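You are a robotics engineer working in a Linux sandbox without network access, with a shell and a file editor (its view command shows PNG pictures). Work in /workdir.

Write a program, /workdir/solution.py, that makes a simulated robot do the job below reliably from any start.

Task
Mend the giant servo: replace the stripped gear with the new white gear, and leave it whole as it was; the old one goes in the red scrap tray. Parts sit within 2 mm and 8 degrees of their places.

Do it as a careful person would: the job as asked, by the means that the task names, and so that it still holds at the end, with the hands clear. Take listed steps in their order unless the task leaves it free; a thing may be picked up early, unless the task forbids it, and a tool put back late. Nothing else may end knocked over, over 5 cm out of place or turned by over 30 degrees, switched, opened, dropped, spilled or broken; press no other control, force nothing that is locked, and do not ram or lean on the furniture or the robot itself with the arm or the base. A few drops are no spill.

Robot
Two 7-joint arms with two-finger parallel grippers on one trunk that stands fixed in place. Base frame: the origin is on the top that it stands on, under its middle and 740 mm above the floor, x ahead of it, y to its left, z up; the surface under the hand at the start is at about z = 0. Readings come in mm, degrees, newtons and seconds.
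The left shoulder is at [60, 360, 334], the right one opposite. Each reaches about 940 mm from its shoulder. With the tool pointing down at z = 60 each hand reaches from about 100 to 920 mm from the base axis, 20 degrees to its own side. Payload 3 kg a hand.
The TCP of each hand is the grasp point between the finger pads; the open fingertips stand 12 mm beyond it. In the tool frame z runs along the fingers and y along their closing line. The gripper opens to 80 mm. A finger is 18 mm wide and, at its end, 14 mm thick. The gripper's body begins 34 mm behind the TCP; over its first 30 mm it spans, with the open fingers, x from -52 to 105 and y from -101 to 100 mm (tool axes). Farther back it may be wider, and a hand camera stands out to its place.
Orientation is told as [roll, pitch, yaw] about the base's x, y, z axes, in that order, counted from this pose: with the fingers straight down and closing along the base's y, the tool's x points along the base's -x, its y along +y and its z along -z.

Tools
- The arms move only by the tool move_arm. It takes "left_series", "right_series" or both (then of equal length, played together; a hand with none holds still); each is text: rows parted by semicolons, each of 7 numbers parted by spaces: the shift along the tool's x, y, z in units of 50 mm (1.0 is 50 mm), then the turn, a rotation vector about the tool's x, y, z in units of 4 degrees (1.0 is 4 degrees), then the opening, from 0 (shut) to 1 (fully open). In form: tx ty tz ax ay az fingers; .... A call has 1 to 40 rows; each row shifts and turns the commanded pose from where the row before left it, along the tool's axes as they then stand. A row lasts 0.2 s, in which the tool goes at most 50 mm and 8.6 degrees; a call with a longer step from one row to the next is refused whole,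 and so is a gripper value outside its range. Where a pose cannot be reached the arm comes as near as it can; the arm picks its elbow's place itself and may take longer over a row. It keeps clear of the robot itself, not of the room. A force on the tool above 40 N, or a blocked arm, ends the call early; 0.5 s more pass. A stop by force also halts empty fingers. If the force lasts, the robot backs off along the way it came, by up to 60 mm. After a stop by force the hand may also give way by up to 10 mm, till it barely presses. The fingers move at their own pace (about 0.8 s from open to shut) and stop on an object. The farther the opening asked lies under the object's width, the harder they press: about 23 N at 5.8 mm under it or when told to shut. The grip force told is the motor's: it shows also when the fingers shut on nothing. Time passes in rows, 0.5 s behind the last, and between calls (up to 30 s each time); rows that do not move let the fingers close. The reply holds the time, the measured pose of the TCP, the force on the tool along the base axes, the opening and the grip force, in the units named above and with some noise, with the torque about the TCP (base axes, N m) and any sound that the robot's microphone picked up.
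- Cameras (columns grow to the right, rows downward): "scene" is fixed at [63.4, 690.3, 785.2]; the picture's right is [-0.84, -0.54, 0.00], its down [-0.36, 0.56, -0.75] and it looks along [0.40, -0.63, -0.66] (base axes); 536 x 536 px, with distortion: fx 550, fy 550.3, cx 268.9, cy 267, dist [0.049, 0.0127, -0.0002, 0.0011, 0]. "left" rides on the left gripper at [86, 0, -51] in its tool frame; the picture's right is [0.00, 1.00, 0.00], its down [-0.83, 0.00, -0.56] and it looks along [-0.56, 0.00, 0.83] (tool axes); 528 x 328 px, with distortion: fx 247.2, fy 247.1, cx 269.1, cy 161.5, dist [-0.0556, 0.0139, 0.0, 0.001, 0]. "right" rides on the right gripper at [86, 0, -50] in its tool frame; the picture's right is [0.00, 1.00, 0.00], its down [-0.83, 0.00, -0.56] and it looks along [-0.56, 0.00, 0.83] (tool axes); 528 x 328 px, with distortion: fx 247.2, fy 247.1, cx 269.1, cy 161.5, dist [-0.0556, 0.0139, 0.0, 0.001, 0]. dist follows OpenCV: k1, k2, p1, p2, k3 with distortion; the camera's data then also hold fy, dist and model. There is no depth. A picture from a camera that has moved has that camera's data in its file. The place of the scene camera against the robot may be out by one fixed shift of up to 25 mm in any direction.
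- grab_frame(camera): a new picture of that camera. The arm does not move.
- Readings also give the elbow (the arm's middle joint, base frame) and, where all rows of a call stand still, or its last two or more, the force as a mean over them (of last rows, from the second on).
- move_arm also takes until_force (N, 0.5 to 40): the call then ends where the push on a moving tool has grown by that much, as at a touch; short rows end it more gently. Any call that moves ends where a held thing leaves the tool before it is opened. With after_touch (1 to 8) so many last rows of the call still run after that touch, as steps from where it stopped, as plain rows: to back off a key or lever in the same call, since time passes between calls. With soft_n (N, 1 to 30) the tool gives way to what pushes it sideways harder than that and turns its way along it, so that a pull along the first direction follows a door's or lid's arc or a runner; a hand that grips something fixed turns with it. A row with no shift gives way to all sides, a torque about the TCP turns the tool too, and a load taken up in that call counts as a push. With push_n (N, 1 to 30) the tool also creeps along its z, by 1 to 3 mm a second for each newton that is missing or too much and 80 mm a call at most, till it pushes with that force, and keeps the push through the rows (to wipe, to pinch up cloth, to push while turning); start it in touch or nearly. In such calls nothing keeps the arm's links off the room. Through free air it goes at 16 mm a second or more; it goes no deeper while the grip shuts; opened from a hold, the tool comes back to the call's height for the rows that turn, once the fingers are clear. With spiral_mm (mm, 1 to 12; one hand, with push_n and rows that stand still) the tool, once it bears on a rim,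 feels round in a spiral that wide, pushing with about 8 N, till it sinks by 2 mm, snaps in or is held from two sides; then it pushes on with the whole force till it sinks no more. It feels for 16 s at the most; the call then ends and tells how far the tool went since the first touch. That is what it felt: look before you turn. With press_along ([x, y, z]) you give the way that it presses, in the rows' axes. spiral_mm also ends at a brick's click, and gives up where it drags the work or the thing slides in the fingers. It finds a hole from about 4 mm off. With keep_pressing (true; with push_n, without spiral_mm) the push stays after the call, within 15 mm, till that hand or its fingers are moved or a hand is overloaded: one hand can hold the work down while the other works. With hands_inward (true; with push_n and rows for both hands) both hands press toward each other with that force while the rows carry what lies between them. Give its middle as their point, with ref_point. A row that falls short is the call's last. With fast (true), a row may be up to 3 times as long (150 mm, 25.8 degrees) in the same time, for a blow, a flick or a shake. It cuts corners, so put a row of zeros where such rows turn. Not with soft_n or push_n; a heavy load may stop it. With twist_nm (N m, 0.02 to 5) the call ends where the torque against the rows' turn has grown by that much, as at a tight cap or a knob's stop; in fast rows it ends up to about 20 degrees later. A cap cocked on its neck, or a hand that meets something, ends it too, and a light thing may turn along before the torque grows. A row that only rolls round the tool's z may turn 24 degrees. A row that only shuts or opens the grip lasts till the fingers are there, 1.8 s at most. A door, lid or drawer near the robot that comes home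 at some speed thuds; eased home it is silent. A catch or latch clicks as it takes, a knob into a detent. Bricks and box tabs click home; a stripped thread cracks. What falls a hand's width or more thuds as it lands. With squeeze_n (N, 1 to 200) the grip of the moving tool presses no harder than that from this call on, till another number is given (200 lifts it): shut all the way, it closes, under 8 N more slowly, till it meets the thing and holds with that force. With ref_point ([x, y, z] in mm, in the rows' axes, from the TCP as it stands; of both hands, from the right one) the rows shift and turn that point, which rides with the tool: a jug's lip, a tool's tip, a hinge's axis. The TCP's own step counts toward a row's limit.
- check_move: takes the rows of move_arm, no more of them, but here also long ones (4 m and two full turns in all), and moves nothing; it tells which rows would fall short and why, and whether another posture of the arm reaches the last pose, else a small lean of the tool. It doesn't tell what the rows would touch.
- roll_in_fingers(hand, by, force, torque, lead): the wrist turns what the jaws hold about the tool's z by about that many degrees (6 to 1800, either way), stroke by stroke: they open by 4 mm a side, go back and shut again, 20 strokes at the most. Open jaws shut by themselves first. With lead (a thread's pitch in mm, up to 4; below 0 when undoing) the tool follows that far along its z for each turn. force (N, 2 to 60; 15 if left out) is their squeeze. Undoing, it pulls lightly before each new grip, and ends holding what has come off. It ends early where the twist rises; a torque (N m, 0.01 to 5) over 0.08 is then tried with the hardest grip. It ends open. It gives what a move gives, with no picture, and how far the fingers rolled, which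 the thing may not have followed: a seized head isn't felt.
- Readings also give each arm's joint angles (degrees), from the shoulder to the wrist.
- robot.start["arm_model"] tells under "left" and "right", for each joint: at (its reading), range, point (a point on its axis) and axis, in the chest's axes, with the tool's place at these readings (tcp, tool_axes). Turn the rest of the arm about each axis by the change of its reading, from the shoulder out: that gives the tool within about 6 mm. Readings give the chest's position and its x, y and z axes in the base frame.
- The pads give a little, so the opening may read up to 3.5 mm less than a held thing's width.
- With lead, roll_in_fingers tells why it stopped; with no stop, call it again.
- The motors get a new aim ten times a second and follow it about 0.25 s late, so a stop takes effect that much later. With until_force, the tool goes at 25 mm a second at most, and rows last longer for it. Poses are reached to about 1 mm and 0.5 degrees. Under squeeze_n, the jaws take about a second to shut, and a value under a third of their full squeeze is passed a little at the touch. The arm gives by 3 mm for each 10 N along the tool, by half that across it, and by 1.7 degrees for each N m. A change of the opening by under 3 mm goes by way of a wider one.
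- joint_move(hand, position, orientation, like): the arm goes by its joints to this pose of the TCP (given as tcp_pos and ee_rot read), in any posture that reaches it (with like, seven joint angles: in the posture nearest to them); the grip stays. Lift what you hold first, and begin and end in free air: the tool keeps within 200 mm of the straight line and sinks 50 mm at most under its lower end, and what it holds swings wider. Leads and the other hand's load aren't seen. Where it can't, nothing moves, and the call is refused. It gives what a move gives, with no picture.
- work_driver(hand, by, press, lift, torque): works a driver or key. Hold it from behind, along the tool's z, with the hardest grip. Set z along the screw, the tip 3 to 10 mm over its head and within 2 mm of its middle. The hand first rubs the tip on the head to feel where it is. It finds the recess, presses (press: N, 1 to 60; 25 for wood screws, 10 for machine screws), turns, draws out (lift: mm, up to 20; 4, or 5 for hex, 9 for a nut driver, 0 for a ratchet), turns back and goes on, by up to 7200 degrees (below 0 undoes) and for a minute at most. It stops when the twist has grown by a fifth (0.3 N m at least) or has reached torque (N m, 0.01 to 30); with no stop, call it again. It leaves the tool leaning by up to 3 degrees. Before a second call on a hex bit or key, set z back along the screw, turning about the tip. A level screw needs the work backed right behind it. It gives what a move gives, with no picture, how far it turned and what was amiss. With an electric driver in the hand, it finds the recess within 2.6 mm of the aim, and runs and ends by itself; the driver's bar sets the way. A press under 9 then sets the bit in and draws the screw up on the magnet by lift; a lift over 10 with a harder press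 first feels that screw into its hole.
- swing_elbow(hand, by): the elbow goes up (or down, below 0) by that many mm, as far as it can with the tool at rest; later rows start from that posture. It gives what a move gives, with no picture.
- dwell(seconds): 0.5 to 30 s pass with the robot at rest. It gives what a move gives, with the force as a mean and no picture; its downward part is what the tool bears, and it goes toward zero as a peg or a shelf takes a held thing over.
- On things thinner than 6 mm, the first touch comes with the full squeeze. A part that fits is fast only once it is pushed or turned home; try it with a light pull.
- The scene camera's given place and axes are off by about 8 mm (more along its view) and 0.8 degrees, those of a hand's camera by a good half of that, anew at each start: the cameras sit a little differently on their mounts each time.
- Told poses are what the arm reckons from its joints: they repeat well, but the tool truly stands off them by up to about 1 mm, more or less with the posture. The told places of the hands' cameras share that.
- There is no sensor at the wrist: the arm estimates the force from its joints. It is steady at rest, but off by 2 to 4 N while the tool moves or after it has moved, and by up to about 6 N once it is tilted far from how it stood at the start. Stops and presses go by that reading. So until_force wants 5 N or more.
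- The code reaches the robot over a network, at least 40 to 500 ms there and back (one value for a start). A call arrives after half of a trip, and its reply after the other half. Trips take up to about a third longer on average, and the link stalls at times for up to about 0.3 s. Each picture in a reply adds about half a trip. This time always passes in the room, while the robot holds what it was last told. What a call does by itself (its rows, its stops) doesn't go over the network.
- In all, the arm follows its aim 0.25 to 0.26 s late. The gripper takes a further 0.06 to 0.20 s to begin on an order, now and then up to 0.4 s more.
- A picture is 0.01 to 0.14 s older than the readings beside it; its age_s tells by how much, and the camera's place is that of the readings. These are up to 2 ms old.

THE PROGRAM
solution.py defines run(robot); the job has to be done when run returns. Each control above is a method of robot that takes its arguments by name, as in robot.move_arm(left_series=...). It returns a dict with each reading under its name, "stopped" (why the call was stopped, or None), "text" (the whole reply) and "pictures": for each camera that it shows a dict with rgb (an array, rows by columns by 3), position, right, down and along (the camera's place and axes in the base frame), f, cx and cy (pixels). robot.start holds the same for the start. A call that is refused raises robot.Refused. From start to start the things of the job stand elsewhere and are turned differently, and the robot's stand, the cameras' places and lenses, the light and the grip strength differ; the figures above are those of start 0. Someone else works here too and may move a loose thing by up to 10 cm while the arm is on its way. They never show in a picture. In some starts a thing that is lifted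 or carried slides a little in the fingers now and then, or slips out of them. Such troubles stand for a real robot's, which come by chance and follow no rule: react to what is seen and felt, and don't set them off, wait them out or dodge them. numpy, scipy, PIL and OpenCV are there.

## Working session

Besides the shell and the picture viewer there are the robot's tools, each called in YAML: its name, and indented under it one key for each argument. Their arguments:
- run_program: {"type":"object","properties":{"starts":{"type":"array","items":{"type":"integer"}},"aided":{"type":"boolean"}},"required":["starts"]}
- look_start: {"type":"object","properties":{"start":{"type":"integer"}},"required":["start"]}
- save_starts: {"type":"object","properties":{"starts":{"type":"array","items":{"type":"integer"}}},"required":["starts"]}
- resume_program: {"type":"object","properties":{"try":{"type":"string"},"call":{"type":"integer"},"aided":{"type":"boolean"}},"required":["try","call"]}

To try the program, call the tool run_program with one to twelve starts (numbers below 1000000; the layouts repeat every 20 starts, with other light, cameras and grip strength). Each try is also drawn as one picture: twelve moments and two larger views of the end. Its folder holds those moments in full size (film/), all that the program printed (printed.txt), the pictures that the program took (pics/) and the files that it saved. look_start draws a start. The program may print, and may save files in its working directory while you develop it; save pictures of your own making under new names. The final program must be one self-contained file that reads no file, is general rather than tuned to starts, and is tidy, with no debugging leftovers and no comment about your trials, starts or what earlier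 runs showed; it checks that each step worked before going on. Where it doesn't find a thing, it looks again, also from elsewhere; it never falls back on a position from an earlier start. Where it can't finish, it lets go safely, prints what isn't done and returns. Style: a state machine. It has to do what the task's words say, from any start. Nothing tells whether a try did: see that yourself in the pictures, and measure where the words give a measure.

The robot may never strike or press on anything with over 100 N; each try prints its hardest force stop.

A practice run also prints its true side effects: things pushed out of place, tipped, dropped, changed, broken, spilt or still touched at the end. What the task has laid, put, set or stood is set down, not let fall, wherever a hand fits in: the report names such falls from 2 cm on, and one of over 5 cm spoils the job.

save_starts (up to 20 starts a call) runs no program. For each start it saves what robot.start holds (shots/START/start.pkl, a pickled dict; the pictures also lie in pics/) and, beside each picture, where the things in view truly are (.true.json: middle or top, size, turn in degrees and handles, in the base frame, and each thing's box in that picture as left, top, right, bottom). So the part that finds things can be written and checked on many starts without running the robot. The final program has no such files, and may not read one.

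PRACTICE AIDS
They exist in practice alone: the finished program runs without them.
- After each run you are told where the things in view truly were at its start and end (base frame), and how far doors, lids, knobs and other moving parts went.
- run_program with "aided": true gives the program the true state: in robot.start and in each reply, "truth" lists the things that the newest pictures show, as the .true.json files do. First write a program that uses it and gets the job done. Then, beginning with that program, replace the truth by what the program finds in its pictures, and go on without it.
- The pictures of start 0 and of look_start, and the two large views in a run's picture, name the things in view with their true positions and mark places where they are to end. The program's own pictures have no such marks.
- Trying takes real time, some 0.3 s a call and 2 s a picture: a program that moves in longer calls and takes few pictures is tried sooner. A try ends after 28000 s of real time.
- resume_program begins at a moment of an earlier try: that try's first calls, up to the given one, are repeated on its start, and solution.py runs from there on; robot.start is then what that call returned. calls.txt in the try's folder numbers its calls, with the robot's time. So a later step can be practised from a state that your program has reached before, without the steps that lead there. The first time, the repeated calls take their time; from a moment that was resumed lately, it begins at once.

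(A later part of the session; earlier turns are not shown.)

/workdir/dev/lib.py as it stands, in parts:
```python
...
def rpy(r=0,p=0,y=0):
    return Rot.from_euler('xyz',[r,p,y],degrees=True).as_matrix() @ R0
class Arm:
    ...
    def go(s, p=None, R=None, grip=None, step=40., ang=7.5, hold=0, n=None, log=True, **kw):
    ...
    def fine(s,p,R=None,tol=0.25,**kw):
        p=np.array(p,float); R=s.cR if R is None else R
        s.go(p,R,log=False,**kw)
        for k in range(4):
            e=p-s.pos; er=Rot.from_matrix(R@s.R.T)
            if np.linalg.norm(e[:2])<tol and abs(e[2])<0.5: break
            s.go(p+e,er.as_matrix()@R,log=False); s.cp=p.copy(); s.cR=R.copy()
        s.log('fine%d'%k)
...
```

resume_program:
  try: "006_start0"
  call: 138
  aided: true

```text
start 0: the program ran to its end; ended at 255 s after 97 calls; force stops 0; side effects: none; picture: runs/008_start0/film.png
truly, at the start (base frame, mm): white gear middle [287.0, 30.0, 27.0], turned -90.0 degrees; gear cover middle [357.0, 190.0, 89.0], turned -90.0 degrees; red servo arm middle [357.0, 206.0, 117.0], turned -90.0 degrees; red scrap tray top [377.0, 25.0, 16.0], turned 62.0 degrees; servo leaflet middle [638.0, 114.0, 133.0], turned -90.0 degrees; red scrap tray middle [377.0, 25.0, 23.0], turned 62.0 degrees; clamped giant servo middle [357.0, 190.0, 66.0], turned -90.0 degrees; servo project board middle [357.0, 190.0, 14.0], turned -90.0 degrees
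truly, at the end (base frame, mm): gear cover middle [356.0, 190.0, 89.0], turned -90.0 degrees; red servo arm middle [356.0, 206.0, 117.0], turned -90.0 degrees; stripped gear middle [378.0, 24.0, 23.0], turned -90.0 degrees; red scrap tray top [377.0, 25.0, 16.0], turned 62.0 degrees; clamped giant servo middle [356.0, 190.0, 66.0], turned -90.0 degrees; servo project board middle [357.0, 190.0, 14.0], turned -90.0 degrees; red scrap tray middle [377.0, 25.0, 23.0], turned 62.0 degrees; servo leaflet middle [638.0, 114.0, 133.0], turned -90.0 degrees; white signal plug middle [387.0, -592.0, 5.0], turned -90.0 degrees
 by as muc ['heard: snap']
 t=230.1 left cmd [356.8 190.   97.6] pos [357.  189.7  97.6] [0.0, -0.2, -90.3] F [-0.7  0.8 -1.6] T [-0.1, -0.1, -0.01] op 39.6 gf 22.7  
   T gear cover [357.0, 190.0, 89.0] [73.0, 40.0, 38.0] -91.0 0 [70.0, 108.0]
 t=232.1 left cmd [356.8 190.   97.6] pos [357.  189.7  98.1] [0.0, -0.2, -90.3] F [-1.4  0.5  0.4] T [-0.09, -0.12, 0.09] op 63.5 gf 0.1  
 t=233.5 left cmd [356.8 190.  150. ] pos [356.5 189.9 150.1] [0.1, -0.2, -90.3] F [-0.7 -0.5 -1.1] T [0.07, -0.22, 0.03] op 63.5 gf 0.0  
   T gear cover [357.0, 190.0, 89.0] [73.0, 40.0, 38.0] -91.0 0 [70.0, 108.0]
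--- get arm
fine3 t=241.0 left cmd [427. 410.  26.] pos [426.3 410.5  26.2] [0.1, -0.1, -90.1] F [-1.6 -0.7 -0.6] T [0.24, -0.37, 0.01] op 35.6 gf 0.0  
 t=243.0 left cmd [427. 410.  26.] pos [426.8 410.8  26.3] [-0.2, 0.3, -90.1] F [-1.4  0.6 -0.3] T [0.08, -0.25, 0.07] op 17.3 gf 22.8  
   T red servo arm [426.0, 409.0, 143.0] [64.0, 18.0, 14.0] -90.0 0 [136.0, 150.0]
--- put arm
fine2 t=248.7 left cmd [356.8 206.  137. ] pos [357.2 206.  136.9] [-0.2, 0.3, -90.1] F [-1.3  0.   0.4] T [0.01, -0.21, 0.06] op 17.3 gf 23.4  
 t=250.5 left cmd [356.8 206.  124.5] pos [356.7 206.8 124.5] [-0.2, 0.3, -90.0] F [ 0.   3.3 -0.1] T [-0.1, -0.09, 0.14] op 17.3 gf 23.2 STOP stopped in row 6 (left hand): the force on the tool changed by as much ['heard: snap']
 t=251.7 left cmd [356.8 206.  124.5] pos [356.7 206.8 124.5] [-0.2, 0.4, -90.0] F [-0.2  3.  -0.7] T [-0.06, -0.08, 0.13] op 17.3 gf 22.6  
   T red servo arm [356.0, 206.0, 117.0] [64.0, 18.0, 14.0] -90.0 0 [110.0, 124.0]
 t=253.6 left cmd [356.8 206.  124.5] pos [356.3 206.5 125.2] [-0.2, 0.4, -90.1] F [-0.8 -0.6 -0.3] T [0.11, -0.04, 0.12] op 36.4 gf 0.1  
 t=254.6 left cmd [356.8 206.  150. ] pos [356.3 206.3 150.1] [-0.2, 0.4, -90.1] F [-0.7  0.6 -1.4] T [-0.01, -0.08, 0.04] op 36.4 gf 0.1  
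   T red servo arm [356.0, 206.0, 117.0] [64.0, 18.0, 14.0] -90.0 0 [110.0, 124.0]
   T black gear [357.0, 184.0, 80.0] [30.0, 30.0, 11.0] -90.0 0 [74.0, 85.0]
   T white gear [357.0, 206.0, 87.0] [30.0, 30.0, 13.0] -90.0 0 [80.0, 93.0]
   T brass gear [356.0, 185.0, 93.0] [30.0, 30.0, 17.0] -96.0 0 [85.0, 102.0]
   T output gear [356.0, 206.0, 106.0] [30.0, 30.0, 26.0] -82.0 0 [93.0, 119.0]
   T gear cover [356.0, 190.0, 89.0] [73.0, 40.0, 38.0] -90.0 0 [70.0, 108.0]
   T red servo arm [356.0, 206.0, 117.0] [64.0, 18.0, 14.0] -90.0 0 [110.0, 124.0]
   T stripped gear [378.0, 24.0, 23.0] [30.0, 30.0, 13.0] -90.0 0 [16.0, 29.0]
```

```bash
cd /workdir; d=$(ls -d runs/* | tail -1); cut -c1-190 $d/printed.txt | sed 's/ T \[[^]]*\]//' | head -32
```

```text
--- put white
fine0 t=155.0 left cmd [356.8 206.  141. ] pos [357.1 206.3 141.2] [0.2, 0.2, -90.1] F [-1.3  1.2  0.3] op 10.8 gf 22.9  
 t=159.0 left cmd [356.8 206.   98.4] pos [357.4 206.   98.4] [0.2, 0.2, -90.1] F [-0.7  0.   0. ] op 10.8 gf 23.2 STOP stopped in row 16 (left hand): the force on the
 t=160.2 left cmd [356.8 206.   98.4] pos [357.3 206.   98.4] [0.2, 0.2, -90.1] F [-0.9  0.  -0.1] op 10.8 gf 23.1  
   T white gear [357.0, 206.0, 87.0] [30.0, 30.0, 13.0] -90.0 1 [80.0, 93.0]
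 t=162.2 left cmd [356.8 206.   98.4] pos [357.3 206.   98.3] [0.2, 0.2, -90.1] F [-0.7  0.3  0. ] op 35.8 gf 0.2  
 t=163.6 left cmd [356.8 206.  150. ] pos [357.  206.2 150.1] [0.2, 0.2, -90.1] F [ 0.1  0.  -0.3] op 35.8 gf 0.2  
   T white gear [357.0, 206.0, 87.0] [30.0, 30.0, 13.0] -90.0 0 [80.0, 93.0]
--- get brass
fine1 t=169.2 left cmd [446.3 479.7  30. ] pos [446.5 479.7  30.2] [0.1, 0.0, -90.1] F [-1.3 -0.7 -0.6] op 35.8 gf 0.0  
 t=171.0 left cmd [446.3 479.7  30. ] pos [446.5 479.6  30.1] [0.1, 0.0, -90.1] F [-1.8 -0.7 -0.7] op 28.3 gf 23.3  
   T brass gear [447.0, 479.0, 140.0] [30.0, 30.0, 17.0] -82.0 1 [132.0, 149.0]
--- put brass
fine3 t=178.8 left cmd [356.8 184.3 126. ] pos [356.9 183.5 126.5] [-0.1, -0.1, -90.0] F [-2.  -0.9 -1.1] op 28.3 gf 22.9  
 t=181.0 left cmd [356.8 184.3 107.9] pos [357.8 183.5 107.9] [-0.1, -0.1, -90.0] F [-0.6  0.5 -0.7] op 11.0 gf 22.2 STOP stopped in row 8 (left hand): the force on the
 t=182.2 left cmd [356.8 184.3 107.9] pos [357.  183.7 107.9] [-0.1, -0.1, -90.0] F [-0.5  0.4 -1.8] op 11.0 gf 23.3  
   T brass gear [356.0, 184.0, 94.0] [30.0, 30.0, 17.0] -97.0 0 [85.0, 102.0]
 t=184.2 left cmd [356.8 184.3 107.9] pos [357.  183.7 107.9] [-0.1, -0.1, -90.0] F [-0.7  0.4 -2. ] op 35.8 gf 0.0  
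 t=185.4 left cmd [356.8 184.3 150. ] pos [356.4 184.  149.8] [0.0, -0.1, -90.0] F [ 0.3  0.1 -1.6] op 35.8 gf 0.0  
   T brass gear [356.0, 184.0, 93.0] [30.0, 30.0, 17.0] -97.0 0 [85.0, 102.0]
--- get output
fine3 t=192.9 left cmd [376.3 380.   33. ] pos [376.7 379.9  33.2] [-0.1, -0.1, -90.0] F [-0.7 -0.7 -0.9] op 35.8 gf 0.1  
 t=194.9 left cmd [376.3 380.   33. ] pos [376.7 380.   33.1] [-0.1, 0.0, -90.0] F [-0.2 -0.3 -0.6] op 11.2 gf 22.8  
   T output gear [376.0, 379.0, 142.0] [30.0, 30.0, 26.0] -90.0 0 [129.0, 155.0]
--- put output
fine3 t=201.9 left cmd [356.8 206.  144. ] pos [356.9 205.6 144.1] [-0.1, -0.1, -90.0] F [-1.5  0.  -0.5] op 11.3 gf 23.0  
 t=205.0 left cmd [356.8 206.  114.5] pos [357.  205.7 114.5] [-0.1, -0.1, -90.0] F [ 0.4 -0.6  0.7] op 11.3 gf 22.9 STOP stopped in row 12 (left hand): the force on th
 t=206.2 left cmd [356.8 206.  114.5] pos [357.  205.7 114.5] [-0.1, -0.1, -90.0] F [ 0.  -0.7  0.1] op 11.3 gf 23.0  
   T output gear [356.0, 206.0, 106.0] [30.0, 30.0, 26.0] -82.0 1 [93.0, 119.0]
 t=208.1 left cmd [356.8 206.  114.5] pos [357.  205.7 114.5] [-0.1, -0.1, -90.0] F [ 0.1 -1.2 -0.3] op 36.4 gf 0.0  
 t=209.3 left cmd [356.8 206.  150. ] pos [356.6 205.5 150.3] [0.0, -0.1, -90.0] F [0.5 0.7 0.6] op 36.4 gf 0.2  
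   T output gear [356.0, 206.0, 106.0] [30.0, 30.0, 26.0] -82.0 0 [93.0, 119.0]
```

```bash
cd /workdir; cat > dev/e7.py <<'EOF'
def yaws(robot):
    r=robot.grab_frame(camera='left')
    return ' | '.join('%s %s y%.0f t%d'%(t['name'][:5],t['foot_top_z'][0],t['yaw'],t['tilt']) for t in r['truth'] if t['name'].endswith(' gear') and t['centre'][2]>60)
def run(robot):
    L=Arm(robot,'left')
    S=np.array([356.8,190,0.])
    R=rpy(0,0,-90)
    L.fine(S+[0,16,141],R,tol=0.5)
    L.go([*L.cp[:2],108],until_force=8,step=3,log=False); print(L.pos,yaws(robot))
    for yaw in (0,2,4,6,20):
        L.go(R=rpy(0,0,-90+yaw),log=False); print('yaw',yaw,L.pos,yaws(robot))
        r=L.go([*L.cp[:2],95],until_force=8,step=2,log=False); print('  down',L.pos,L.force,bool(r['stopped']),yaws(robot))
        L.go([*L.cp[:2],108],step=3,log=False)
    L.go(R=R,log=False);r=L.go([*L.cp[:2],95],until_force=8,step=2,log=False)
    L.go(grip=0.45,hold=3,log=False); L.go([*L.cp[:2],150],step=15,log=False)
    def get(name,p,op,zup):
        print('--- get',name)
        L.go([p[0],p[1],150],R,grip=op,log=False)
        L.go([p[0],p[1],p[2]+15],log=False)
        L.fine(p,R,step=8,tol=0.5)
        L.go(grip=0,hold=4)
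        L.go([p[0],p[1],zup],log=False); print(yaws(robot))
    get('brass',[446.3,479.7,31.5],0.45,150)
    L.go(S+[0,-5.7,150],log=False)
    L.fine(S+[0,-5.7,128],R,tol=0.5)
    L.go([*L.cp[:2],115],until_force=8,step=3,log=False); print(L.pos,yaws(robot))
    for yaw in (0,2,4,6,20):
        L.go(R=rpy(0,0,-90+yaw),log=False); print('yaw',yaw,L.pos,yaws(robot))
        r=L.go([*L.cp[:2],101],until_force=8,step=2,log=False); print('  down',L.pos,L.force,bool(r['stopped']),yaws(robot))
        L.go([*L.cp[:2],115],step=3,log=False)
    L.go(R=R,log=False);r=L.go([*L.cp[:2],101],until_force=8,step=2,log=False)
    L.go(grip=0.45,hold=3,log=False); L.go([*L.cp[:2],150],step=15,log=False)
    get('output',[376.3,380,33],0.45,150)
    L.go(S+[0,16,150],log=False)
    L.fine(S+[0,16,144],R,tol=0.5)
    for z in (137,132,127,123,120,117,114):
        r=L.go([*L.cp[:2],z],until_force=8,step=2,log=False); print('  down',L.pos,L.force,bool(r['stopped']),yaws(robot))
EOF
cat dev/lib.py dev/e7.py > solution.py
```

```text
(no output)
```

resume_program:
  try: "006_start0"
  call: 138
  aided: true

```text
start 0: the program ran to its end; ended at 258 s after 103 calls; force stops 0; side effects: gears output is still touched; picture: runs/009_start0/film.png
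truly, at the start (base frame, mm): white gear middle [287.0, 30.0, 27.0], turned -90.0 degrees; gear cover middle [357.0, 190.0, 89.0], turned -90.0 degrees; red servo arm middle [357.0, 206.0, 117.0], turned -90.0 degrees; red scrap tray top [377.0, 25.0, 16.0], turned 62.0 degrees; servo leaflet middle [638.0, 114.0, 133.0], turned -90.0 degrees; red scrap tray middle [377.0, 25.0, 23.0], turned 62.0 degrees; clamped giant servo middle [357.0, 190.0, 66.0], turned -90.0 degrees; servo project board middle [357.0, 190.0, 14.0], turned -90.0 degrees
truly, at the end (base frame, mm): black gear middle [357.0, 184.0, 80.0], turned -90.0 degrees; white gear middle [357.0, 205.0, 87.0], turned -90.0 degrees; brass gear middle [357.0, 184.0, 93.0], turned -84.0 degrees; output gear middle [356.0, 205.0, 106.0], turned -90.0 degrees; gear cover middle [426.0, 320.0, 31.0], turned -90.0 degrees; red servo arm middle [427.0, 410.0, 19.0], turned -90.0 degrees; stripped gear middle [378.0, 24.0, 23.0], turned -90.0 degrees; red scrap tray top [377.0, 25.0, 16.0], turned 62.0 degrees; clamped giant servo middle [357.0, 190.0, 66.0], turned -90.0 degrees; servo project board middle [357.0, 190.0, 14.0], turned -90.0 degrees; red scrap tray middle [377.0, 25.0, 23.0], turned 62.0 degrees; servo leaflet middle [638.0, 114.0, 133.0], turned -90.0 degrees; white signal plug middle [387.0, -592.0, 5.0], turned -90.0 degrees
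.3 115.4] black 74.0 y-90 t0 | white 80.0 y-90 t0 | brass 96.0 y-84 t0
yaw 0 [357.2 184.3 115.5] black 74.0 y-90 t0 | white 80.0 y-90 t0 | brass 96.0 y-84 t0
  down [357.4 184.3 104.6] [ 0.2 -1.1  1.2] True black 74.0 y-90 t0 | white 80.0 y-90 t0 | brass 85.0 y-84 t0
yaw 2 [357.1 184.2 114.9] black 74.0 y-90 t0 | white 80.0 y-90 t0 | brass 95.0 y-83 t0
  down [356.6 184.2 104.6] [ 0.7 -0.7  1.1] True black 74.0 y-90 t0 | white 80.0 y-90 t0 | brass 85.0 y-83 t0
yaw 4 [356.9 184.2 115. ] black 74.0 y-90 t0 | white 80.0 y-90 t0 | brass 95.0 y-80 t0
  down [357.1 184.2 104.3] [-0.7  1.2 -0.2] True black 74.0 y-90 t0 | white 80.0 y-90 t0 | brass 85.0 y-80 t0
yaw 6 [357.1 184.2 114.8] black 74.0 y-90 t0 | white 80.0 y-90 t0 | brass 95.0 y-78 t0
  down [357.  184.2 104.5] [-1.4  0.5  1.5] True black 74.0 y-90 t0 | white 80.0 y-90 t0 | brass 85.0 y-78 t0
yaw 20 [357.  184.2 114.9] black 74.0 y-90 t0 | white 80.0 y-90 t0 | brass 95.0 y-64 t0
  down [357.2 184.2 104.4] [-0.6 -1.2 -0.3] True black 74.0 y-90 t0 | white 80.0 y-90 t0 | brass 85.0 y-64 t0
--- get output
fine2 t=240.6 left cmd [376.3 380.   33. ] pos [376.7 380.3  32.8] [0.0, -0.2, -90.1] F [-0.6 -0.1 -0.4] T [0.21, -0.18, 0.07] op 35.8 gf 0.0  
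 t=242.6 left cmd [376.3 380.   33. ] pos [376.7 380.3  32.7] [0.0, -0.2, -90.1] F [-0.8  0.3 -0.2] T [0.18, -0.2, 0.06] op 11.2 gf 22.9  
black 74.0 y-90 t0 | white 80.0 y-90 t0 | brass 85.0 y-84 t0 | outpu 129.0 y-90 t0
fine2 t=248.9 left cmd [356.8 206.  144. ] pos [356.4 205.9 143.9] [0.0, -0.1, -89.9] F [0.1 0.2 0.5] T [-0.04, -0.12, 0.03] op 11.2 gf 23.2  
  down [356.7 206.1 137.6] [0.1 1.  0.6] False black 74.0 y-90 t0 | white 80.0 y-90 t0 | brass 85.0 y-84 t0 | outpu 117.0 y-90 t0
  down [356.9 206.  131.9] [-0.3  0.6  0.2] False black 74.0 y-90 t0 | white 80.0 y-90 t0 | brass 85.0 y-84 t0 | outpu 111.0 y-90 t0
  down [356.8 205.9 127. ] [-0.4 -1.2 -0.7] False black 74.0 y-90 t0 | white 80.0 y-90 t0 | brass 85.0 y-84 t0 | outpu 106.0 y-90 t0
  down [356.9 206.  122.5] [ 0.4  1.4 -0.3] False black 74.0 y-90 t0 | white 80.0 y-90 t0 | brass 85.0 y-84 t0 | outpu 102.0 y-90 t0
  down [356.9 205.8 120.4] [2.8 3.2 1.6] False black 74.0 y-90 t0 | white 80.0 y-90 t0 | brass 85.0 y-84 t0 | outpu 99.0 y-90 t0
  down [356.6 205.7 116.7] [2.2 2.9 0.9] False black 74.0 y-90 t0 | white 80.0 y-90 t0 | brass 85.0 y-84 t0 | outpu 96.0 y-90 t0
  down [356.8 206.  114.2] [-0.8  0.3  0. ] False black 74.0 y-90 t0 | white 80.0 y-90 t0 | brass 85.0 y-84 t0 | outpu 93.0 y-90 t0
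```

```bash
cd /workdir; d=$(ls -d runs/* | tail -1); cut -c1-190 $d/printed.txt | sed 's/ T \[[^]]*\]//' | head -22
```

```text
fine0 t=155.0 left cmd [356.8 206.  141. ] pos [357.1 206.3 141.2] [0.2, 0.2, -90.1] F [-1.3  1.2  0.3] op 10.8 gf 22.9  
[357.3 205.9 107.7] black 74.0 y-90 t0 | white 89.0 y-90 t1
yaw 0 [357.3 205.9 107.7] black 74.0 y-90 t0 | white 89.0 y-90 t1
  down [357.5 206.   98.4] [ 0.7 -0.4  0.7] True black 74.0 y-90 t0 | white 80.0 y-90 t1
yaw 2 [357.3 205.8 107.8] black 74.0 y-90 t0 | white 89.0 y-88 t1
  down [357.2 206.1  98.4] [-0.1  1.1 -0.9] True black 74.0 y-90 t0 | white 80.0 y-88 t1
yaw 4 [357.3 205.9 107.6] black 74.0 y-90 t0 | white 89.0 y-86 t1
  down [357.4 206.   98.2] [-2.  -0.2  0. ] True black 74.0 y-90 t0 | white 80.0 y-86 t1
yaw 6 [357.2 206.  107.8] black 74.0 y-90 t0 | white 89.0 y-84 t1
  down [357.6 206.1  98.3] [-1.3  0.9  0.1] True black 74.0 y-90 t0 | white 80.0 y-84 t0
yaw 20 [357.1 206.  107.4] black 74.0 y-90 t0 | white 89.0 y-70 t0
  down [357.2 205.7  98.1] [-0.3 -1.4  0.5] True black 74.0 y-90 t0 | white 80.0 y-70 t0
--- get brass
fine3 t=195.1 left cmd [446.3 479.7  31.5] pos [446.2 480.3  31.3] [0.0, 0.4, -90.0] F [-0.6  0.4 -0.1] op 35.8 gf 0.0  
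 t=197.1 left cmd [446.3 479.7  31.5] pos [446.4 480.   31.3] [0.0, 0.4, -90.0] F [-0.5  0.3 -0.2] op 10.6 gf 22.8  
black 74.0 y-90 t0 | white 80.0 y-90 t0 | brass 130.0 y-85 t0
fine2 t=203.5 left cmd [356.8 184.3 128. ] pos [356.4 184.5 128.3] [0.3, -0.2, -89.9] F [-1.2 -0.9 -1.6] op 10.6 gf 22.5  
[357.2 184.3 115.4] black 74.0 y-90 t0 | white 80.0 y-90 t0 | brass 96.0 y-84 t0
yaw 0 [357.2 184.3 115.5] black 74.0 y-90 t0 | white 80.0 y-90 t0 | brass 96.0 y-84 t0
  down [357.4 184.3 104.6] [ 0.2 -1.1  1.2] True black 74.0 y-90 t0 | white 80.0 y-90 t0 | brass 85.0 y-84 t0
yaw 2 [357.1 184.2 114.9] black 74.0 y-90 t0 | white 80.0 y-90 t0 | brass 95.0 y-83 t0
  down [356.6 184.2 104.6] [ 0.7 -0.7  1.1] True black 74.0 y-90 t0 | white 80.0 y-90 t0 | brass 85.0 y-83 t0
```

```bash
cd /workdir; cat > dev/a1.py <<'EOF'
def run(robot):
    L=Arm(robot,'left'); Rr=Arm(robot,'right')
    Rr.go([350,-400,350],log=False)
    R=rpy(0,0,-90)
    seen={}
    def upd(r):
        for t in r.get('truth') or []:
            if 'centre' in t:
                o=seen.get(t['name'])
                if o and t['name']!=held[0] and np.linalg.norm(np.array(o['centre'])-t['centre'])>2.5: print('!! MOVED',t['name'],o['centre'],'->',t['centre'],o['yaw'],t['yaw'],t['tilt'],'t',r.get('time'))
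                seen[t['name']]=t
    held=[None]; rel=[None]
    def go(*a,**k):
        r=L.go(*a,log=False,**k); upd(r)
        ex=[l for l in r['text'].split('\n') if not l.startswith(('time','left_','right_','chest','left joints','right joints','stopped in'))]
        if ex or (r['stopped'] and 'changed by as much' not in r['stopped']): print('  ..',r['time'],held[0],r['stopped'],ex)
        if held[0]:
            t=[t for t in r['truth'] if t['name']==held[0]]
            if t:
                t=t[0]; d=np.array(t['centre'])-L.pos
                if rel[0] is not None and (np.linalg.norm(d-rel[0])>1.8 or t['tilt']>3): print('!! SLID',held[0],np.round(d-rel[0],1),t['tilt'],t['yaw'],'op',L.opening,'at',L.pos,'t',r['time'])
                rel[0]=d
        return r
    def look(): upd(robot.grab_frame(camera='left'))
    upd(robot.start)
    S=np.array([*seen['gear cover']['centre'][:2],0.])-[0.3,0,0]
    go(S+[40,60,250],R); look()
    def get(name,xy,z,op,zup):
        go([*xy,150],R,grip=op); look()
        if xy[0] is None or np.linalg.norm(np.array(seen[name]['centre'][:2])-xy)>2:
            xy=seen[name]['centre'][:2]; go([*xy,150]); print('  re-aim',name,xy)
        go([*xy,z+15]); go([*xy,z],step=8); go(grip=0,hold=4)
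        held[0]=name; rel[0]=np.array(seen[name]['centre'])-L.pos
        print('get',name,'op',L.opening,'gf',L.r['left_grasp_force'],np.round(rel[0],1))
        go([*xy,z+8],step=4); go([*xy,zup],step=15)
    def put(xy,zpre,z,op):
        go([*xy,L.cp[2]]); go([*xy,zpre],step=20)
        r=go([*xy,z-4],until_force=8,step=3)
        print('put',held[0],'dz %.1f'%(L.pos[2]-z),'op',L.opening,seen[held[0]]['centre'],seen[held[0]]['tilt'])
        go(grip=op,hold=3); held[0]=None
        go([*xy,150],step=25)
    parts=[('red servo arm',16,124,110,0.45,(80,215),137),('gear cover',0,98,70,0.8,(70,125),152),('output gear',16,114,93,0.45,(25,190),144),('brass gear',-5.7,104.5,85,0.45,(85,285),128)]
    for name,y,z,foot,op,park,zpre in parts:
        get(name,S[:2]+[0,y],z,op,zpre+8)
        put(S[:2]+park,z-foot+12+6,z-foot+12,op)
    get('stripped gear',S[:2]+[0,16],98,0.45,149)
    look()
    T=np.array(seen['red scrap tray']['centre'][:2]); go([*T,149]); look(); T=np.array(seen['red scrap tray']['centre'][:2])
    put(T,40,34,0.4)
    get('white gear',S[:2]+[-70,-160],38,0.45,149)
    put(S[:2]+[0,16],141,98,0.45)
    for name,y,z,foot,op,park,zpre in parts[::-1]:
        get(name,S[:2]+park,z-foot+12,op,zpre+8)
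        put(S[:2]+[0,y],zpre,z,op)
    look()
EOF
cat dev/lib.py dev/a1.py > solution.py
```

```text
(no output)
```

run_program:
  starts: [1,2,3,4,6,7]
  aided: true

```text
start 1: the program ran to its end; ended at 185 s after 128 calls; force stops 0; side effects: none; picture: runs/010_start1/film.png
truly, at the start (base frame, mm): white gear middle [237.0, -70.0, 27.0], turned -90.0 degrees; gear cover middle [307.0, 90.0, 89.0], turned -90.0 degrees; red servo arm middle [307.0, 106.0, 117.0], turned -90.0 degrees; red scrap tray top [338.0, -90.0, 16.0], turned 85.0 degrees; servo leaflet middle [589.0, 90.0, 133.0], turned -90.0 degrees; clamped giant servo middle [307.0, 90.0, 66.0], turned -90.0 degrees; red scrap tray middle [338.0, -90.0, 23.0], turned 85.0 degrees; servo project board middle [307.0, 90.0, 14.0], turned -90.0 degrees
truly, at the end (base frame, mm): output gear middle [331.0, 279.0, 25.0], turned -90.0 degrees; gear cover middle [306.0, 90.0, 90.0], turned -90.0 degrees; red servo arm middle [306.0, 106.0, 117.0], turned -90.0 degrees; stripped gear middle [339.0, -91.0, 23.0], turned -90.0 degrees; red scrap tray top [338.0, -90.0, 16.0], turned 85.0 degrees; clamped giant servo middle [306.0, 91.0, 66.0], turned -89.0 degrees; servo project board middle [307.0, 90.0, 14.0], turned -90.0 degrees; red scrap tray middle [338.0, -90.0, 23.0], turned 85.0 degrees; servo leaflet middle [589.0, 90.0, 133.0], turned -90.0 degrees
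 0
get gear cover op 39.6 gf 25.9 [ 0.5 -0.4 -9. ]
  .. 29.4 gear cover None ['heard: pop']
put gear cover dz -0.2 op 39.6 [377.0, 215.0, 31.0] 0
get output gear op 11.2 gf 26.4 [ 0.2  0.8 -7.6]
  .. 50.9 output gear None ["left hand out of reach, approached as far as the arm can: row 5 (row 5: the arm would meet the robot's body; short by 19.0 mm and 0.0 degrees)"]
  .. 51.7 output gear None ["left hand out of reach, approached as far as the arm can: row 1 (row 1: the arm would meet the robot's body; short by 3.0 mm and 0.0 degrees)"]
put output gear dz 43.5 op 11.2 [331.0, 279.0, 68.0] 0
!! SLID output gear [  0.   0. -43.] 0 -90.0 op 36.1 at [331.4 279.1  76.5] t 53.5
get brass gear op 10.8 gf 25.9 [ -0.6  -2.  -11.8]
put brass gear dz 1.0 op 10.8 [390.0, 373.0, 21.0] 0
get stripped gear op 10.8 gf 26.2 [ -0.3  -2.  -11.2]
put stripped gear dz -0.5 op 10.8 [339.0, -91.0, 23.0] 0
get white gear op 10.8 gf 25.9 [  0.6  -0.4 -11.2]
put white gear dz 0.6 op 10.8 [307.0, 106.0, 87.0] 0
  re-aim brass gear [390.0, 373.0]
get brass gear op 10.8 gf 26.2 [ -1.   -0.8 -11.4]
put brass gear dz -0.9 op 10.8 [307.0, 84.0, 93.0] 1
  .. 134.8 None None ["left hand out of reach, approached as far as the arm can: row 3 (row 3: the arm would meet the robot's body; short by 26.0 mm and 0.0 degrees)"]
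  .. 135.7 None None ["left hand out of reach, approached as far as the arm can: row 1 (row 1: the arm would meet the robot's body; short by 7.0 mm and 0.0 degrees)"]
get output gear op 0.0 gf 20.3 [ -2.1  -0.6 -48.1]
  .. 138.5 output gear None ["left hand out of reach, approached as far as the arm can: row 1 (row 1: the arm would meet the robot's body; short by 4.0 mm and 0.0 degrees)"]
!! SLID output gear [  1.6  -0.1 -78.9] 0 -90.0 op 0.0 at [331.5 279.7 152. ] t 140.3
!! SLID output gear [ 26.  174.8   1.3] 0 -90.0 op 0.0 at [305.5 104.9 150.7] t 141.9
!! SLID output gear [-1.1 -0.7  7. ] 0 -90.0 op 0.0 at [306.6 105.6 143.7] t 142.7
!! SLID output gear [ 0.5  0.5 12.6] 0 -90.0 op 0.0 at [306.1 105.1 131.1] t 144.6
put output gear dz 17.1 op 0.0 [331.0, 279.0, 25.0] 0
get gear cover op 39.6 gf 26.3 [ 0.3  0.6 -9.7]
put gear cover dz 1.7 op 39.6 [306.0, 90.0, 90.0] 0
get red servo arm op 17.3 gf 26.0 [-1.4  0.1 -7.7]
  .. 182.4 red servo arm stopped in row 6 (left hand): the force on the tool changed by as much as was asked; the commanded pose now lies on the row's line, as far along as the tool got ['heard: snap']
put red servo arm dz 0.0 op 17.3 [306.0, 106.0, 117.0] 0

start 2: the program ran to its end; ended at 187 s after 131 calls; force stops 1, the hardest at 43 N; side effects: gears servo was pushed out of place; picture: runs/010_start2/film.png
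truly, at the start (base frame, mm): white gear middle [287.0, -20.0, 27.0], turned -90.0 degrees; gear cover middle [357.0, 140.0, 89.0], turned -90.0 degrees; red servo arm middle [357.0, 156.0, 117.0], turned -90.0 degrees; red scrap tray top [298.0, -111.0, 16.0], turned 136.0 degrees; servo leaflet middle [646.0, 156.0, 133.0], turned -90.0 degrees; clamped giant servo middle [357.0, 140.0, 66.0], turned -90.0 degrees; servo project board middle [357.0, 140.0, 14.0], turned -90.0 degrees
truly, at the end (base frame, mm): black gear middle [397.0, 193.0, 80.0], turned -98.0 degrees; white gear middle [362.0, 140.0, 37.0], turned 100.0 degrees; brass gear middle [356.0, 132.0, 26.0], turned -99.0 degrees; output gear middle [354.0, 165.0, 43.0], turned -89.0 degrees; gear cover middle [300.0, 59.0, 31.0], turned -121.0 degrees; red servo arm middle [364.0, 153.0, 49.0], turned -86.0 degrees; stripped gear middle [299.0, -111.0, 23.0], turned -95.0 degrees; red scrap tray top [298.0, -111.0, 16.0], turned 136.0 degrees; clamped giant servo middle [398.0, 199.0, 66.0], turned -98.0 degrees; servo project board middle [357.0, 140.0, 14.0], turned -90.0 degrees; servo leaflet middle [646.0, 156.0, 133.0], turned -90.0 degrees; red scrap tray middle [298.0, -111.0, 23.0], turned 136.0 degrees; white signal plug middle [387.0, -642.0, 5.0], turned -90.0 degrees
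hardest at 43 N']
  re-aim gear cover [429.0, 284.0]
  .. 153.4 None None ['stops so far: 1, the hardest at 43 N']
  .. 154.4 None None ['stops so far: 1, the hardest at 43 N']
  .. 156.4 None None ['stops so far: 1, the hardest at 43 N']
get gear cover op 47.0 gf 33.4 [ 1.   0.2 -2.5]
  .. 157.5 gear cover None ['stops so far: 1, the hardest at 43 N']
!! SLID gear cover [ 0.  -0.1  0.9] 90 -125.0 op 47.0 at [429.  283.9  50.6] t 157.5
  .. 159.7 gear cover None ['stops so far: 1, the hardest at 43 N']
!! SLID gear cover [-0.1 -0.6 -0.1] 90 -109.0 op 42.9 at [428.1 284.5 160.7] t 159.7
  .. 161.3 gear cover None ['stops so far: 1, the hardest at 43 N']
!! SLID gear cover [-0.1  0.  -0.9] 90 -80.0 op 42.9 at [355.2 139.5 160.6] t 161.3
  .. 162.2 gear cover None ['stops so far: 1, the hardest at 43 N']
!! SLID gear cover [ 0.  -0.3  0. ] 90 -80.0 op 42.9 at [356.2 139.8 152.6] t 162.2
  .. 166.8 gear cover stopped in row 20 (left hand): the force on the tool changed by as much as was asked; the commanded pose now lies on the row's line, as far along as the tool got ['stops so far: 1, the hardest at 43 N']
!! SLID gear cover [-0.7  0.3  0.2] 89 -86.0 op 42.7 at [356.9 139.5 102.4] t 166.8
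put gear cover dz 4.4 op 42.7 [357.0, 139.0, 100.0] 89
  .. 168.7 gear cover None ['stops so far: 1, the hardest at 43 N']
!! SLID gear cover [-0.6 -0.5  0. ] 88 -111.0 op 63.7 at [356.5 140.  102.4] t 168.7
!! MOVED gear cover [356.0, 139.0, 100.0] -> [300.0, 59.0, 31.0] -111.0 -121.0 0 t 169.7
  .. 169.7 None None ['stops so far: 1, the hardest at 43 N']
  .. 171.7 None None ['stops so far: 1, the hardest at 43 N']
  .. 173.1 None None ['stops so far: 1, the hardest at 43 N']
  .. 174.1 None None ['stops so far: 1, the hardest at 43 N']
  .. 176.1 None None ['stops so far: 1, the hardest at 43 N']
get red servo arm op 17.3 gf 34.4 [ 0.7  0.1 -7.5]
  .. 177.4 red servo arm None ['stops so far: 1, the hardest at 43 N']
  .. 179.6 red servo arm None ['stops so far: 1, the hardest at 43 N']
  .. 181.4 red servo arm None ['stops so far: 1, the hardest at 43 N']
  .. 182.3 red servo arm None ['stops so far: 1, the hardest at 43 N']
  .. 184.1 red servo arm None ['stops so far: 1, the hardest at 43 N']
put red servo arm dz -3.1 op 17.3 [356.0, 155.0, 113.0] 0
  .. 185.7 red servo arm None ['stops so far: 1, the hardest at 43 N']
!! SLID red servo arm [  8.   -2.1 -64. ] 20 -86.0 op 36.2 at [355.8 155.8 120.9] t 185.7
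  .. 186.8 None None ['stops so far: 1, the hardest at 43 N']

start 3: the program ran to its end; ended at 173 s after 127 calls; force stops 0; side effects: none; picture: runs/010_start3/film.png
truly, at the start (base frame, mm): white gear middle [287.0, -20.0, 27.0], turned -90.0 degrees; gear cover middle [357.0, 140.0, 89.0], turned -90.0 degrees; red servo arm middle [357.0, 156.0, 117.0], turned -90.0 degrees; red scrap tray top [387.0, -140.0, 16.0], turned -90.0 degrees; servo leaflet middle [636.0, 173.0, 133.0], turned -90.0 degrees; clamped giant servo middle [357.0, 140.0, 66.0], turned -90.0 degrees; servo project board middle [357.0, 140.0, 14.0], turned -90.0 degrees; red scrap tray middle [387.0, -140.0, 23.0], turned -90.0 degrees
truly, at the end (base frame, mm): gear cover middle [358.0, 139.0, 93.0], turned -90.0 degrees; red servo arm middle [357.0, 156.0, 120.0], turned -91.0 degrees; stripped gear middle [389.0, -141.0, 23.0], turned -88.0 degrees; red scrap tray top [387.0, -140.0, 16.0], turned -90.0 degrees; clamped giant servo middle [357.0, 141.0, 66.0], turned -90.0 degrees; servo project board middle [357.0, 140.0, 14.0], turned -90.0 degrees; servo leaflet middle [636.0, 173.0, 133.0], turned -90.0 degrees; red scrap tray middle [387.0, -140.0, 23.0], turned -90.0 degrees; white signal plug middle [387.0, -642.0, 5.0], turned -90.0 degrees
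get red servo arm op 17.2 gf 40.7 [ 0.5  0.5 -6.2]
  .. 11.8 red servo arm None ['heard: pop']
put red servo arm dz -1.0 op 17.2 [437.0, 356.0, 19.0] 0
  .. 28.3 None None ['heard: pop']
get gear cover op 39.4 gf 40.9 [ 0.1 -0.2 -8.6]
put gear cover dz -0.5 op 39.4 [428.0, 265.0, 31.0] 0
get output gear op 11.0 gf 40.8 [ 0.4  0.3 -7.7]
put output gear dz -0.2 op 11.0 [383.0, 330.0, 25.0] 0
get brass gear op 10.6 gf 40.5 [ 0.5 -0.5 -9.5]
put brass gear dz -0.8 op 10.6 [443.0, 425.0, 20.0] 0
get stripped gear op 10.6 gf 40.5 [  0.1   0.  -10.2]
put stripped gear dz -0.9 op 10.6 [389.0, -141.0, 23.0] 0
get white gear op 10.6 gf 41.1 [  0.6   0.3 -11.5]
put white gear dz 37.6 op 10.6 [357.0, 156.0, 124.0] 0
!! SLID white gear [  0.   0. -37.] 0 -90.0 op 35.6 at [357.1 155.7 135.6] t 104.7
get brass gear op 10.6 gf 40.1 [  0.6   0.5 -10.5]
put brass gear dz -0.6 op 10.6 [357.0, 134.0, 93.0] 0
get output gear op 11.0 gf 41.1 [ 0.6  0.5 -8.5]
put output gear dz 24.4 op 11.0 [357.0, 156.0, 130.0] 0
!! SLID output gear [ -0.2   0.7 -23.7] 0 -90.0 op 36.1 at [357.4 155.1 138.1] t 138.3
get gear cover op 39.4 gf 40.7 [ 1.1  0.1 -9.5]
put gear cover dz 5.8 op 39.4 [359.0, 140.0, 94.0] 0
!! SLID gear cover [-0.3 -0.4 -0.8] 6 -90.0 op 64.5 at [357.4 139.4 103.6] t 156.1
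get red servo arm op 17.2 gf 40.5 [ 1.  -0.1 -7. ]
put red servo arm dz 8.3 op 17.2 [358.0, 155.0, 125.0] 0
!! SLID red servo arm [-0.9  0.9 -4.6] 5 -91.0 op 36.1 at [357.4 155.2 131.9] t 172.0

start 4: the program ran to its end; ended at 175 s after 128 calls; force stops 3, the hardest at 40 N; side effects: none; picture: runs/010_start4/film.png
truly, at the start (base frame, mm): white gear middle [287.0, -120.0, 27.0], turned -90.0 degrees; gear cover middle [357.0, 40.0, 89.0], turned -90.0 degrees; red servo arm middle [357.0, 56.0, 117.0], turned -90.0 degrees; red scrap tray top [366.0, -77.0, 16.0], turned -1.0 degrees; servo leaflet middle [643.0, 21.0, 133.0], turned -89.0 degrees; red scrap tray middle [366.0, -77.0, 23.0], turned -1.0 degrees; clamped giant servo middle [357.0, 40.0, 66.0], turned -90.0 degrees; servo project board middle [357.0, 40.0, 14.0], turned -90.0 degrees
truly, at the end (base frame, mm): black gear middle [348.0, 21.0, 79.0], turned -85.0 degrees; white gear middle [347.0, 43.0, 87.0], turned -106.0 degrees; gear cover middle [360.0, 30.0, 109.0], turned -55.0 degrees; red servo arm middle [371.0, 129.0, 19.0], turned 73.0 degrees; stripped gear middle [332.0, -84.0, 23.0], turned -93.0 degrees; red scrap tray top [364.0, -85.0, 16.0], turned -5.0 degrees; clamped giant servo middle [348.0, 28.0, 66.0], turned -87.0 degrees; servo project board middle [357.0, 40.0, 14.0], turned -90.0 degrees; red scrap tray middle [364.0, -85.0, 23.0], turned -5.0 degrees; servo leaflet middle [643.0, 21.0, 133.0], turned -89.0 degrees
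ne None ['stops so far: 1, the hardest at 40 N']
!! MOVED brass gear [357.0, 45.0, 99.0] -> [354.0, 46.0, 99.0] 7.0 7.0 92 t 160.2
!! MOVED gear cover [373.0, 49.0, 110.0] -> [371.0, 45.0, 111.0] -33.0 -62.0 52 t 160.2
  .. 160.2 None None ['stops so far: 1, the hardest at 40 N']
  .. 161.6 None None ['stops so far: 1, the hardest at 40 N']
  .. 162.6 None None ['stops so far: 1, the hardest at 40 N']
!! MOVED red servo arm [436.0, 255.0, 19.0] -> [443.0, 255.0, 19.0] -90.0 -90.0 0 t 164.6
  .. 164.6 None None ['stops so far: 1, the hardest at 40 N']
get red servo arm op 17.4 gf 23.8 [-0.1  5.  -5.6]
  .. 165.9 red servo arm None ['stops so far: 1, the hardest at 40 N']
  .. 168.1 red servo arm None ['stops so far: 1, the hardest at 40 N']
!! MOVED gear cover [371.0, 45.0, 111.0] -> [356.0, 37.0, 112.0] -62.0 -91.0 30 t 170.3
  .. 170.3 red servo arm stopped in row 6 (left hand): the force on the tool passed its limit at 40 N (the readings are from after the stop); the commanded pose is now the measured one ['stops so far: 2, the hardest at 40 N']
!! SLID red servo arm [-0.2  0.2 -0.2] 4 -89.0 op 17.4 at [372.2  76.2 145. ] t 170.3
!! MOVED white gear [355.0, 56.0, 87.0] -> [347.0, 43.0, 86.0] -108.0 -106.0 0 t 171.5
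!! MOVED gear cover [356.0, 37.0, 112.0] -> [348.0, 24.0, 112.0] -91.0 -90.0 29 t 171.5
!! MOVED clamped giant servo [356.0, 41.0, 66.0] -> [348.0, 28.0, 66.0] -90.0 -87.0 0 t 171.5
  .. 171.5 red servo arm stopped in row 2 (left hand): the force on the tool passed its limit at 40 N (the readings are from after the stop); the commanded pose is now the measured one ['stops so far: 3, the hardest at 40 N']
!! SLID red servo arm [-0.3 -0.2  0.6] 4 -89.0 op 17.4 at [363.5  64.4 143.4] t 171.5
  .. 172.6 red servo arm stopped in row 2 (left hand): the force on the tool changed by as much as was asked; the commanded pose now lies on the row's line, as far along as the tool got ['stops so far: 3, the hardest at 40 N']
!! SLID red servo arm [ 0.3  0.8 -0.4] 4 -89.0 op 17.4 at [363.2  64.6 142.8] t 172.6
put red servo arm dz 18.8 op 17.4 [363.0, 70.0, 137.0] 4
!! MOVED gear cover [348.0, 24.0, 112.0] -> [351.0, 25.0, 111.0] -91.0 -84.0 31 t 174.2
  .. 174.2 red servo arm None ['stops so far: 3, the hardest at 40 N']
!! SLID red servo arm [   8.   59. -118.] 180 73.0 op 36.4 at [363.2  64.6 142.8] t 174.2
!! MOVED gear cover [351.0, 25.0, 111.0] -> [360.0, 30.0, 109.0] -84.0 -55.0 40 t 175.1
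  .. 175.1 None None ['stops so far: 3, the hardest at 40 N']

start 6: the program ran to its end; ended at 190 s after 130 calls; force stops 0; side effects: gears second on the floor; picture: runs/010_start6/film.png
truly, at the start (base frame, mm): white gear middle [237.0, -120.0, 27.0], turned -90.0 degrees; gear cover middle [307.0, 40.0, 89.0], turned -90.0 degrees; red servo arm middle [307.0, 56.0, 117.0], turned -90.0 degrees; red scrap tray top [222.0, -211.0, 16.0], turned 62.0 degrees; servo leaflet middle [600.0, 37.0, 133.0], turned -90.0 degrees; red scrap tray middle [222.0, -211.0, 23.0], turned 62.0 degrees; clamped giant servo middle [307.0, 40.0, 66.0], turned -90.0 degrees; servo project board middle [307.0, 40.0, 14.0], turned -90.0 degrees
truly, at the end (base frame, mm): brass gear middle [307.0, 29.0, 95.0], turned -44.0 degrees; output gear middle [206.0, 155.0, 22.0], turned 73.0 degrees; gear cover middle [306.0, 43.0, 97.0], turned -90.0 degrees; red servo arm middle [306.0, 51.0, 127.0], turned -100.0 degrees; stripped gear middle [222.0, -210.0, 23.0], turned -89.0 degrees; red scrap tray top [222.0, -211.0, 16.0], turned 62.0 degrees; clamped giant servo middle [306.0, 51.0, 66.0], turned -89.0 degrees; servo project board middle [307.0, 40.0, 14.0], turned -90.0 degrees; servo leaflet middle [600.0, 37.0, 133.0], turned -90.0 degrees; red scrap tray middle [222.0, -211.0, 23.0], turned 62.0 degrees
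.0 -89.0 0 t 66.6
!! MOVED clamped giant servo [307.0, 40.0, 66.0] -> [306.0, 51.0, 66.0] -90.0 -89.0 0 t 66.6
  .. 66.6 brass gear None ['heard: thud']
!! SLID brass gear [  -5.4  -59.7 -105.4] 0 -57.0 op 0.0 at [391.7 325.2 136.3] t 66.6
  .. 67.5 brass gear stopped in row 1 (left hand): the held thing left the tool; the commanded pose is now the measured one []
!! SLID brass gear [-1.000e-01 -1.000e-01  1.073e+02] 0 -57.0 op 0.0 at [391.8 325.   29. ] t 75.6
put brass gear dz -2.5 op 0.0 [386.0, 265.0, 20.0] 0
  re-aim stripped gear [306.0, 66.0]
get stripped gear op 10.4 gf 31.5 [ -0.2   0.3 -12.5]
put stripped gear dz 1.5 op 10.4 [222.0, -210.0, 23.0] 0
get white gear op 10.7 gf 31.2 [  0.4  -0.5 -10.7]
put white gear dz 38.2 op 10.7 [306.0, 55.0, 125.0] 2
!! SLID white gear [-426.  -257.  -109.9] 90 38.0 op 35.8 at [306.3  55.8 136.1] t 114.9
!! MOVED white gear [-120.0, -202.0, 15.0] -> [-385.0, -454.0, -725.0] 38.0 70.0 96 t 115.8
  .. 115.8 None None ['heard: thud, thud']
!! MOVED white gear [-385.0, -454.0, -725.0] -> [-474.0, -1164.0, -725.0] 70.0 -94.0 90 t 118.0
!! MOVED white gear [-474.0, -1164.0, -725.0] -> [-477.0, -1208.0, -725.0] -94.0 86.0 90 t None
!! MOVED white gear [-477.0, -1208.0, -725.0] -> [-491.0, -1454.0, -725.0] 86.0 88.0 90 t 119.4
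  re-aim brass gear [386.0, 265.0]
!! MOVED white gear [-491.0, -1454.0, -725.0] -> [-496.0, -1629.0, -725.0] 88.0 -91.0 90 t 120.7
!! MOVED white gear [-496.0, -1629.0, -725.0] -> [-498.0, -1705.0, -725.0] -91.0 -91.0 90 t 121.8
!! MOVED white gear [-498.0, -1705.0, -725.0] -> [-498.0, -1718.0, -725.0] -91.0 -91.0 90 t 123.9
get brass gear op 10.7 gf 30.7 [ -0.2  -0.3 -10.3]
put brass gear dz 15.5 op 10.7 [307.0, 34.0, 109.0] 3
!! SLID brass gear [  0.5  -4.  -14. ] 57 -43.0 op 35.8 at [306.5  33.7 120. ] t 133.8
get output gear op 11.0 gf 31.3 [ 0.8  1.8 -8.3]
!! SLID output gear [ 0.4 -0.5  0.5] 5 -97.0 op 11.0 at [306.7  55.  138.5] t 149.5
put output gear dz 24.5 op 11.0 [307.0, 56.0, 130.0] 5
!! SLID output gear [-101.   99. -108.] 121 73.0 op 36.1 at [306.7  55.  138.5] t 151.2
get gear cover op 39.5 gf 31.1 [ 0.3  0.5 -8.9]
put gear cover dz 14.2 op 39.6 [306.0, 40.0, 103.0] 0
!! SLID gear cover [ 0.   4.  -5.9] 15 -90.0 op 63.6 at [306.5  40.3 112.1] t 169.8
  re-aim red servo arm [443.0, 260.0]
get red servo arm op 17.2 gf 30.9 [-0.5  0.2 -7.1]
put red servo arm dz 11.4 op 17.2 [306.0, 55.0, 128.0] 2
!! SLID red servo arm [ 0.2 -4.9 -0.9] 34 -100.0 op 36.2 at [306.1  56.1 135.3] t 188.3

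start 7: the program ran to its end; ended at 194 s after 128 calls; force stops 1, the hardest at 40 N; side effects: none; picture: runs/010_start7/film.png
truly, at the start (base frame, mm): white gear middle [237.0, -20.0, 27.0], turned -90.0 degrees; gear cover middle [307.0, 140.0, 89.0], turned -90.0 degrees; red servo arm middle [307.0, 156.0, 117.0], turned -90.0 degrees; red scrap tray top [285.0, -102.0, 16.0], turned -18.0 degrees; servo leaflet middle [597.0, 135.0, 133.0], turned -90.0 degrees; red scrap tray middle [285.0, -102.0, 23.0], turned -18.0 degrees; clamped giant servo middle [307.0, 140.0, 66.0], turned -90.0 degrees; servo project board middle [307.0, 140.0, 14.0], turned -90.0 degrees
truly, at the end (base frame, mm): output gear middle [307.0, 156.0, 106.0], turned -90.0 degrees; gear cover middle [307.0, 139.0, 92.0], turned -90.0 degrees; stripped gear middle [286.0, -103.0, 23.0], turned -90.0 degrees; red scrap tray top [285.0, -102.0, 16.0], turned -18.0 degrees; clamped giant servo middle [306.0, 141.0, 66.0], turned -90.0 degrees; servo project board middle [307.0, 140.0, 14.0], turned -90.0 degrees; servo leaflet middle [597.0, 135.0, 133.0], turned -90.0 degrees; red scrap tray middle [285.0, -102.0, 23.0], turned -18.0 degrees; white signal plug middle [337.0, -642.0, 5.0], turned -90.0 degrees
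  .. 12.3 None None ['heard: pop']
get red servo arm op 17.2 gf 29.7 [-0.8 -0.2 -7.3]
put red servo arm dz 0.1 op 17.2 [386.0, 355.0, 19.0] 0
  .. 31.4 None None ['heard: pop']
get gear cover op 39.6 gf 29.8 [-0.6 -0.9 -8.8]
put gear cover dz -0.4 op 39.6 [377.0, 265.0, 31.0] 0
get output gear op 11.2 gf 30.1 [ 0.  -0.7 -8. ]
put output gear dz 0.1 op 11.0 [332.0, 330.0, 25.0] 1
get brass gear op 10.7 gf 30.0 [  0.2  -0.8 -10.5]
!! SLID brass gear [ 0.  -2.1  1.1] 0 -79.0 op 10.7 at [391.2 425.3 135.4] t 70.9
put brass gear dz -0.5 op 10.7 [391.0, 423.0, 20.0] 0
get stripped gear op 10.7 gf 29.9 [  0.3  -0.8 -11.2]
put stripped gear dz 0.2 op 10.7 [286.0, -103.0, 23.0] 0
get white gear op 10.7 gf 30.2 [  0.1  -0.3 -11.2]
put white gear dz 37.9 op 10.7 [307.0, 155.0, 124.0] 0
!! SLID white gear [ -1.    2.  -36.9] 0 -90.0 op 35.8 at [307.  155.9 135.8] t 113.3
  re-aim brass gear [391.0, 423.0]
get brass gear op 10.7 gf 30.0 [  0.    0.5 -10.2]
put brass gear dz -0.6 op 10.8 [307.0, 135.0, 93.0] 0
get output gear op 11.0 gf 29.6 [-0.2  0.2 -7.7]
put output gear dz -0.3 op 11.0 [307.0, 156.0, 106.0] 0
get gear cover op 39.6 gf 29.4 [ 0.   0.  -8.4]
put gear cover dz 4.9 op 39.6 [307.0, 140.0, 94.0] 0
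!! SLID gear cover [ 0. -1. -2.] 5 -90.0 op 63.6 at [307.1 140.3 102.9] t 173.1
!! MOVED red servo arm [386.0, 355.0, 19.0] -> [367.0, 300.0, 19.0] -90.0 -80.0 0 t 178.8
get red servo arm op 0.0 gf 23.4 [-19.3 -54.3  -6.5]
!! SLID red servo arm [ 0.2  0.  -8.7] 0 -80.0 op 0.0 at [386.1 354.3  34.2] t 183.3
!! SLID red servo arm [ 3.000e-01  1.000e-01 -1.106e+02] 0 -80.0 op 0.0 at [385.8 354.2 144.8] t 185.8
!! SLID red servo arm [ 79.2 198.5   0. ] 0 -80.0 op 0.0 at [306.6 155.7 144.8] t 188.4
!! SLID red servo arm [-0.2 -0.1  7.6] 0 -80.0 op 0.0 at [306.8 155.8 137.2] t 189.3
  .. 190.8 red servo arm stopped in row 4 (left hand): the force on the tool passed its limit at 40 N (the readings are from after the stop); the commanded pose is now the measured one ['stops so far: 1, the hardest at 40 N']
!! SLID red servo arm [-0.8  0.6  5.7] 0 -80.0 op 0.0 at [307.6 155.2 131.5] t 190.8
put red servo arm dz 7.5 op 0.0 [367.0, 300.0, 19.0] 0
  .. 192.7 red servo arm None ['stops so far: 1, the hardest at 40 N']
  .. 193.6 None None ['stops so far: 1, the hardest at 40 N']
```

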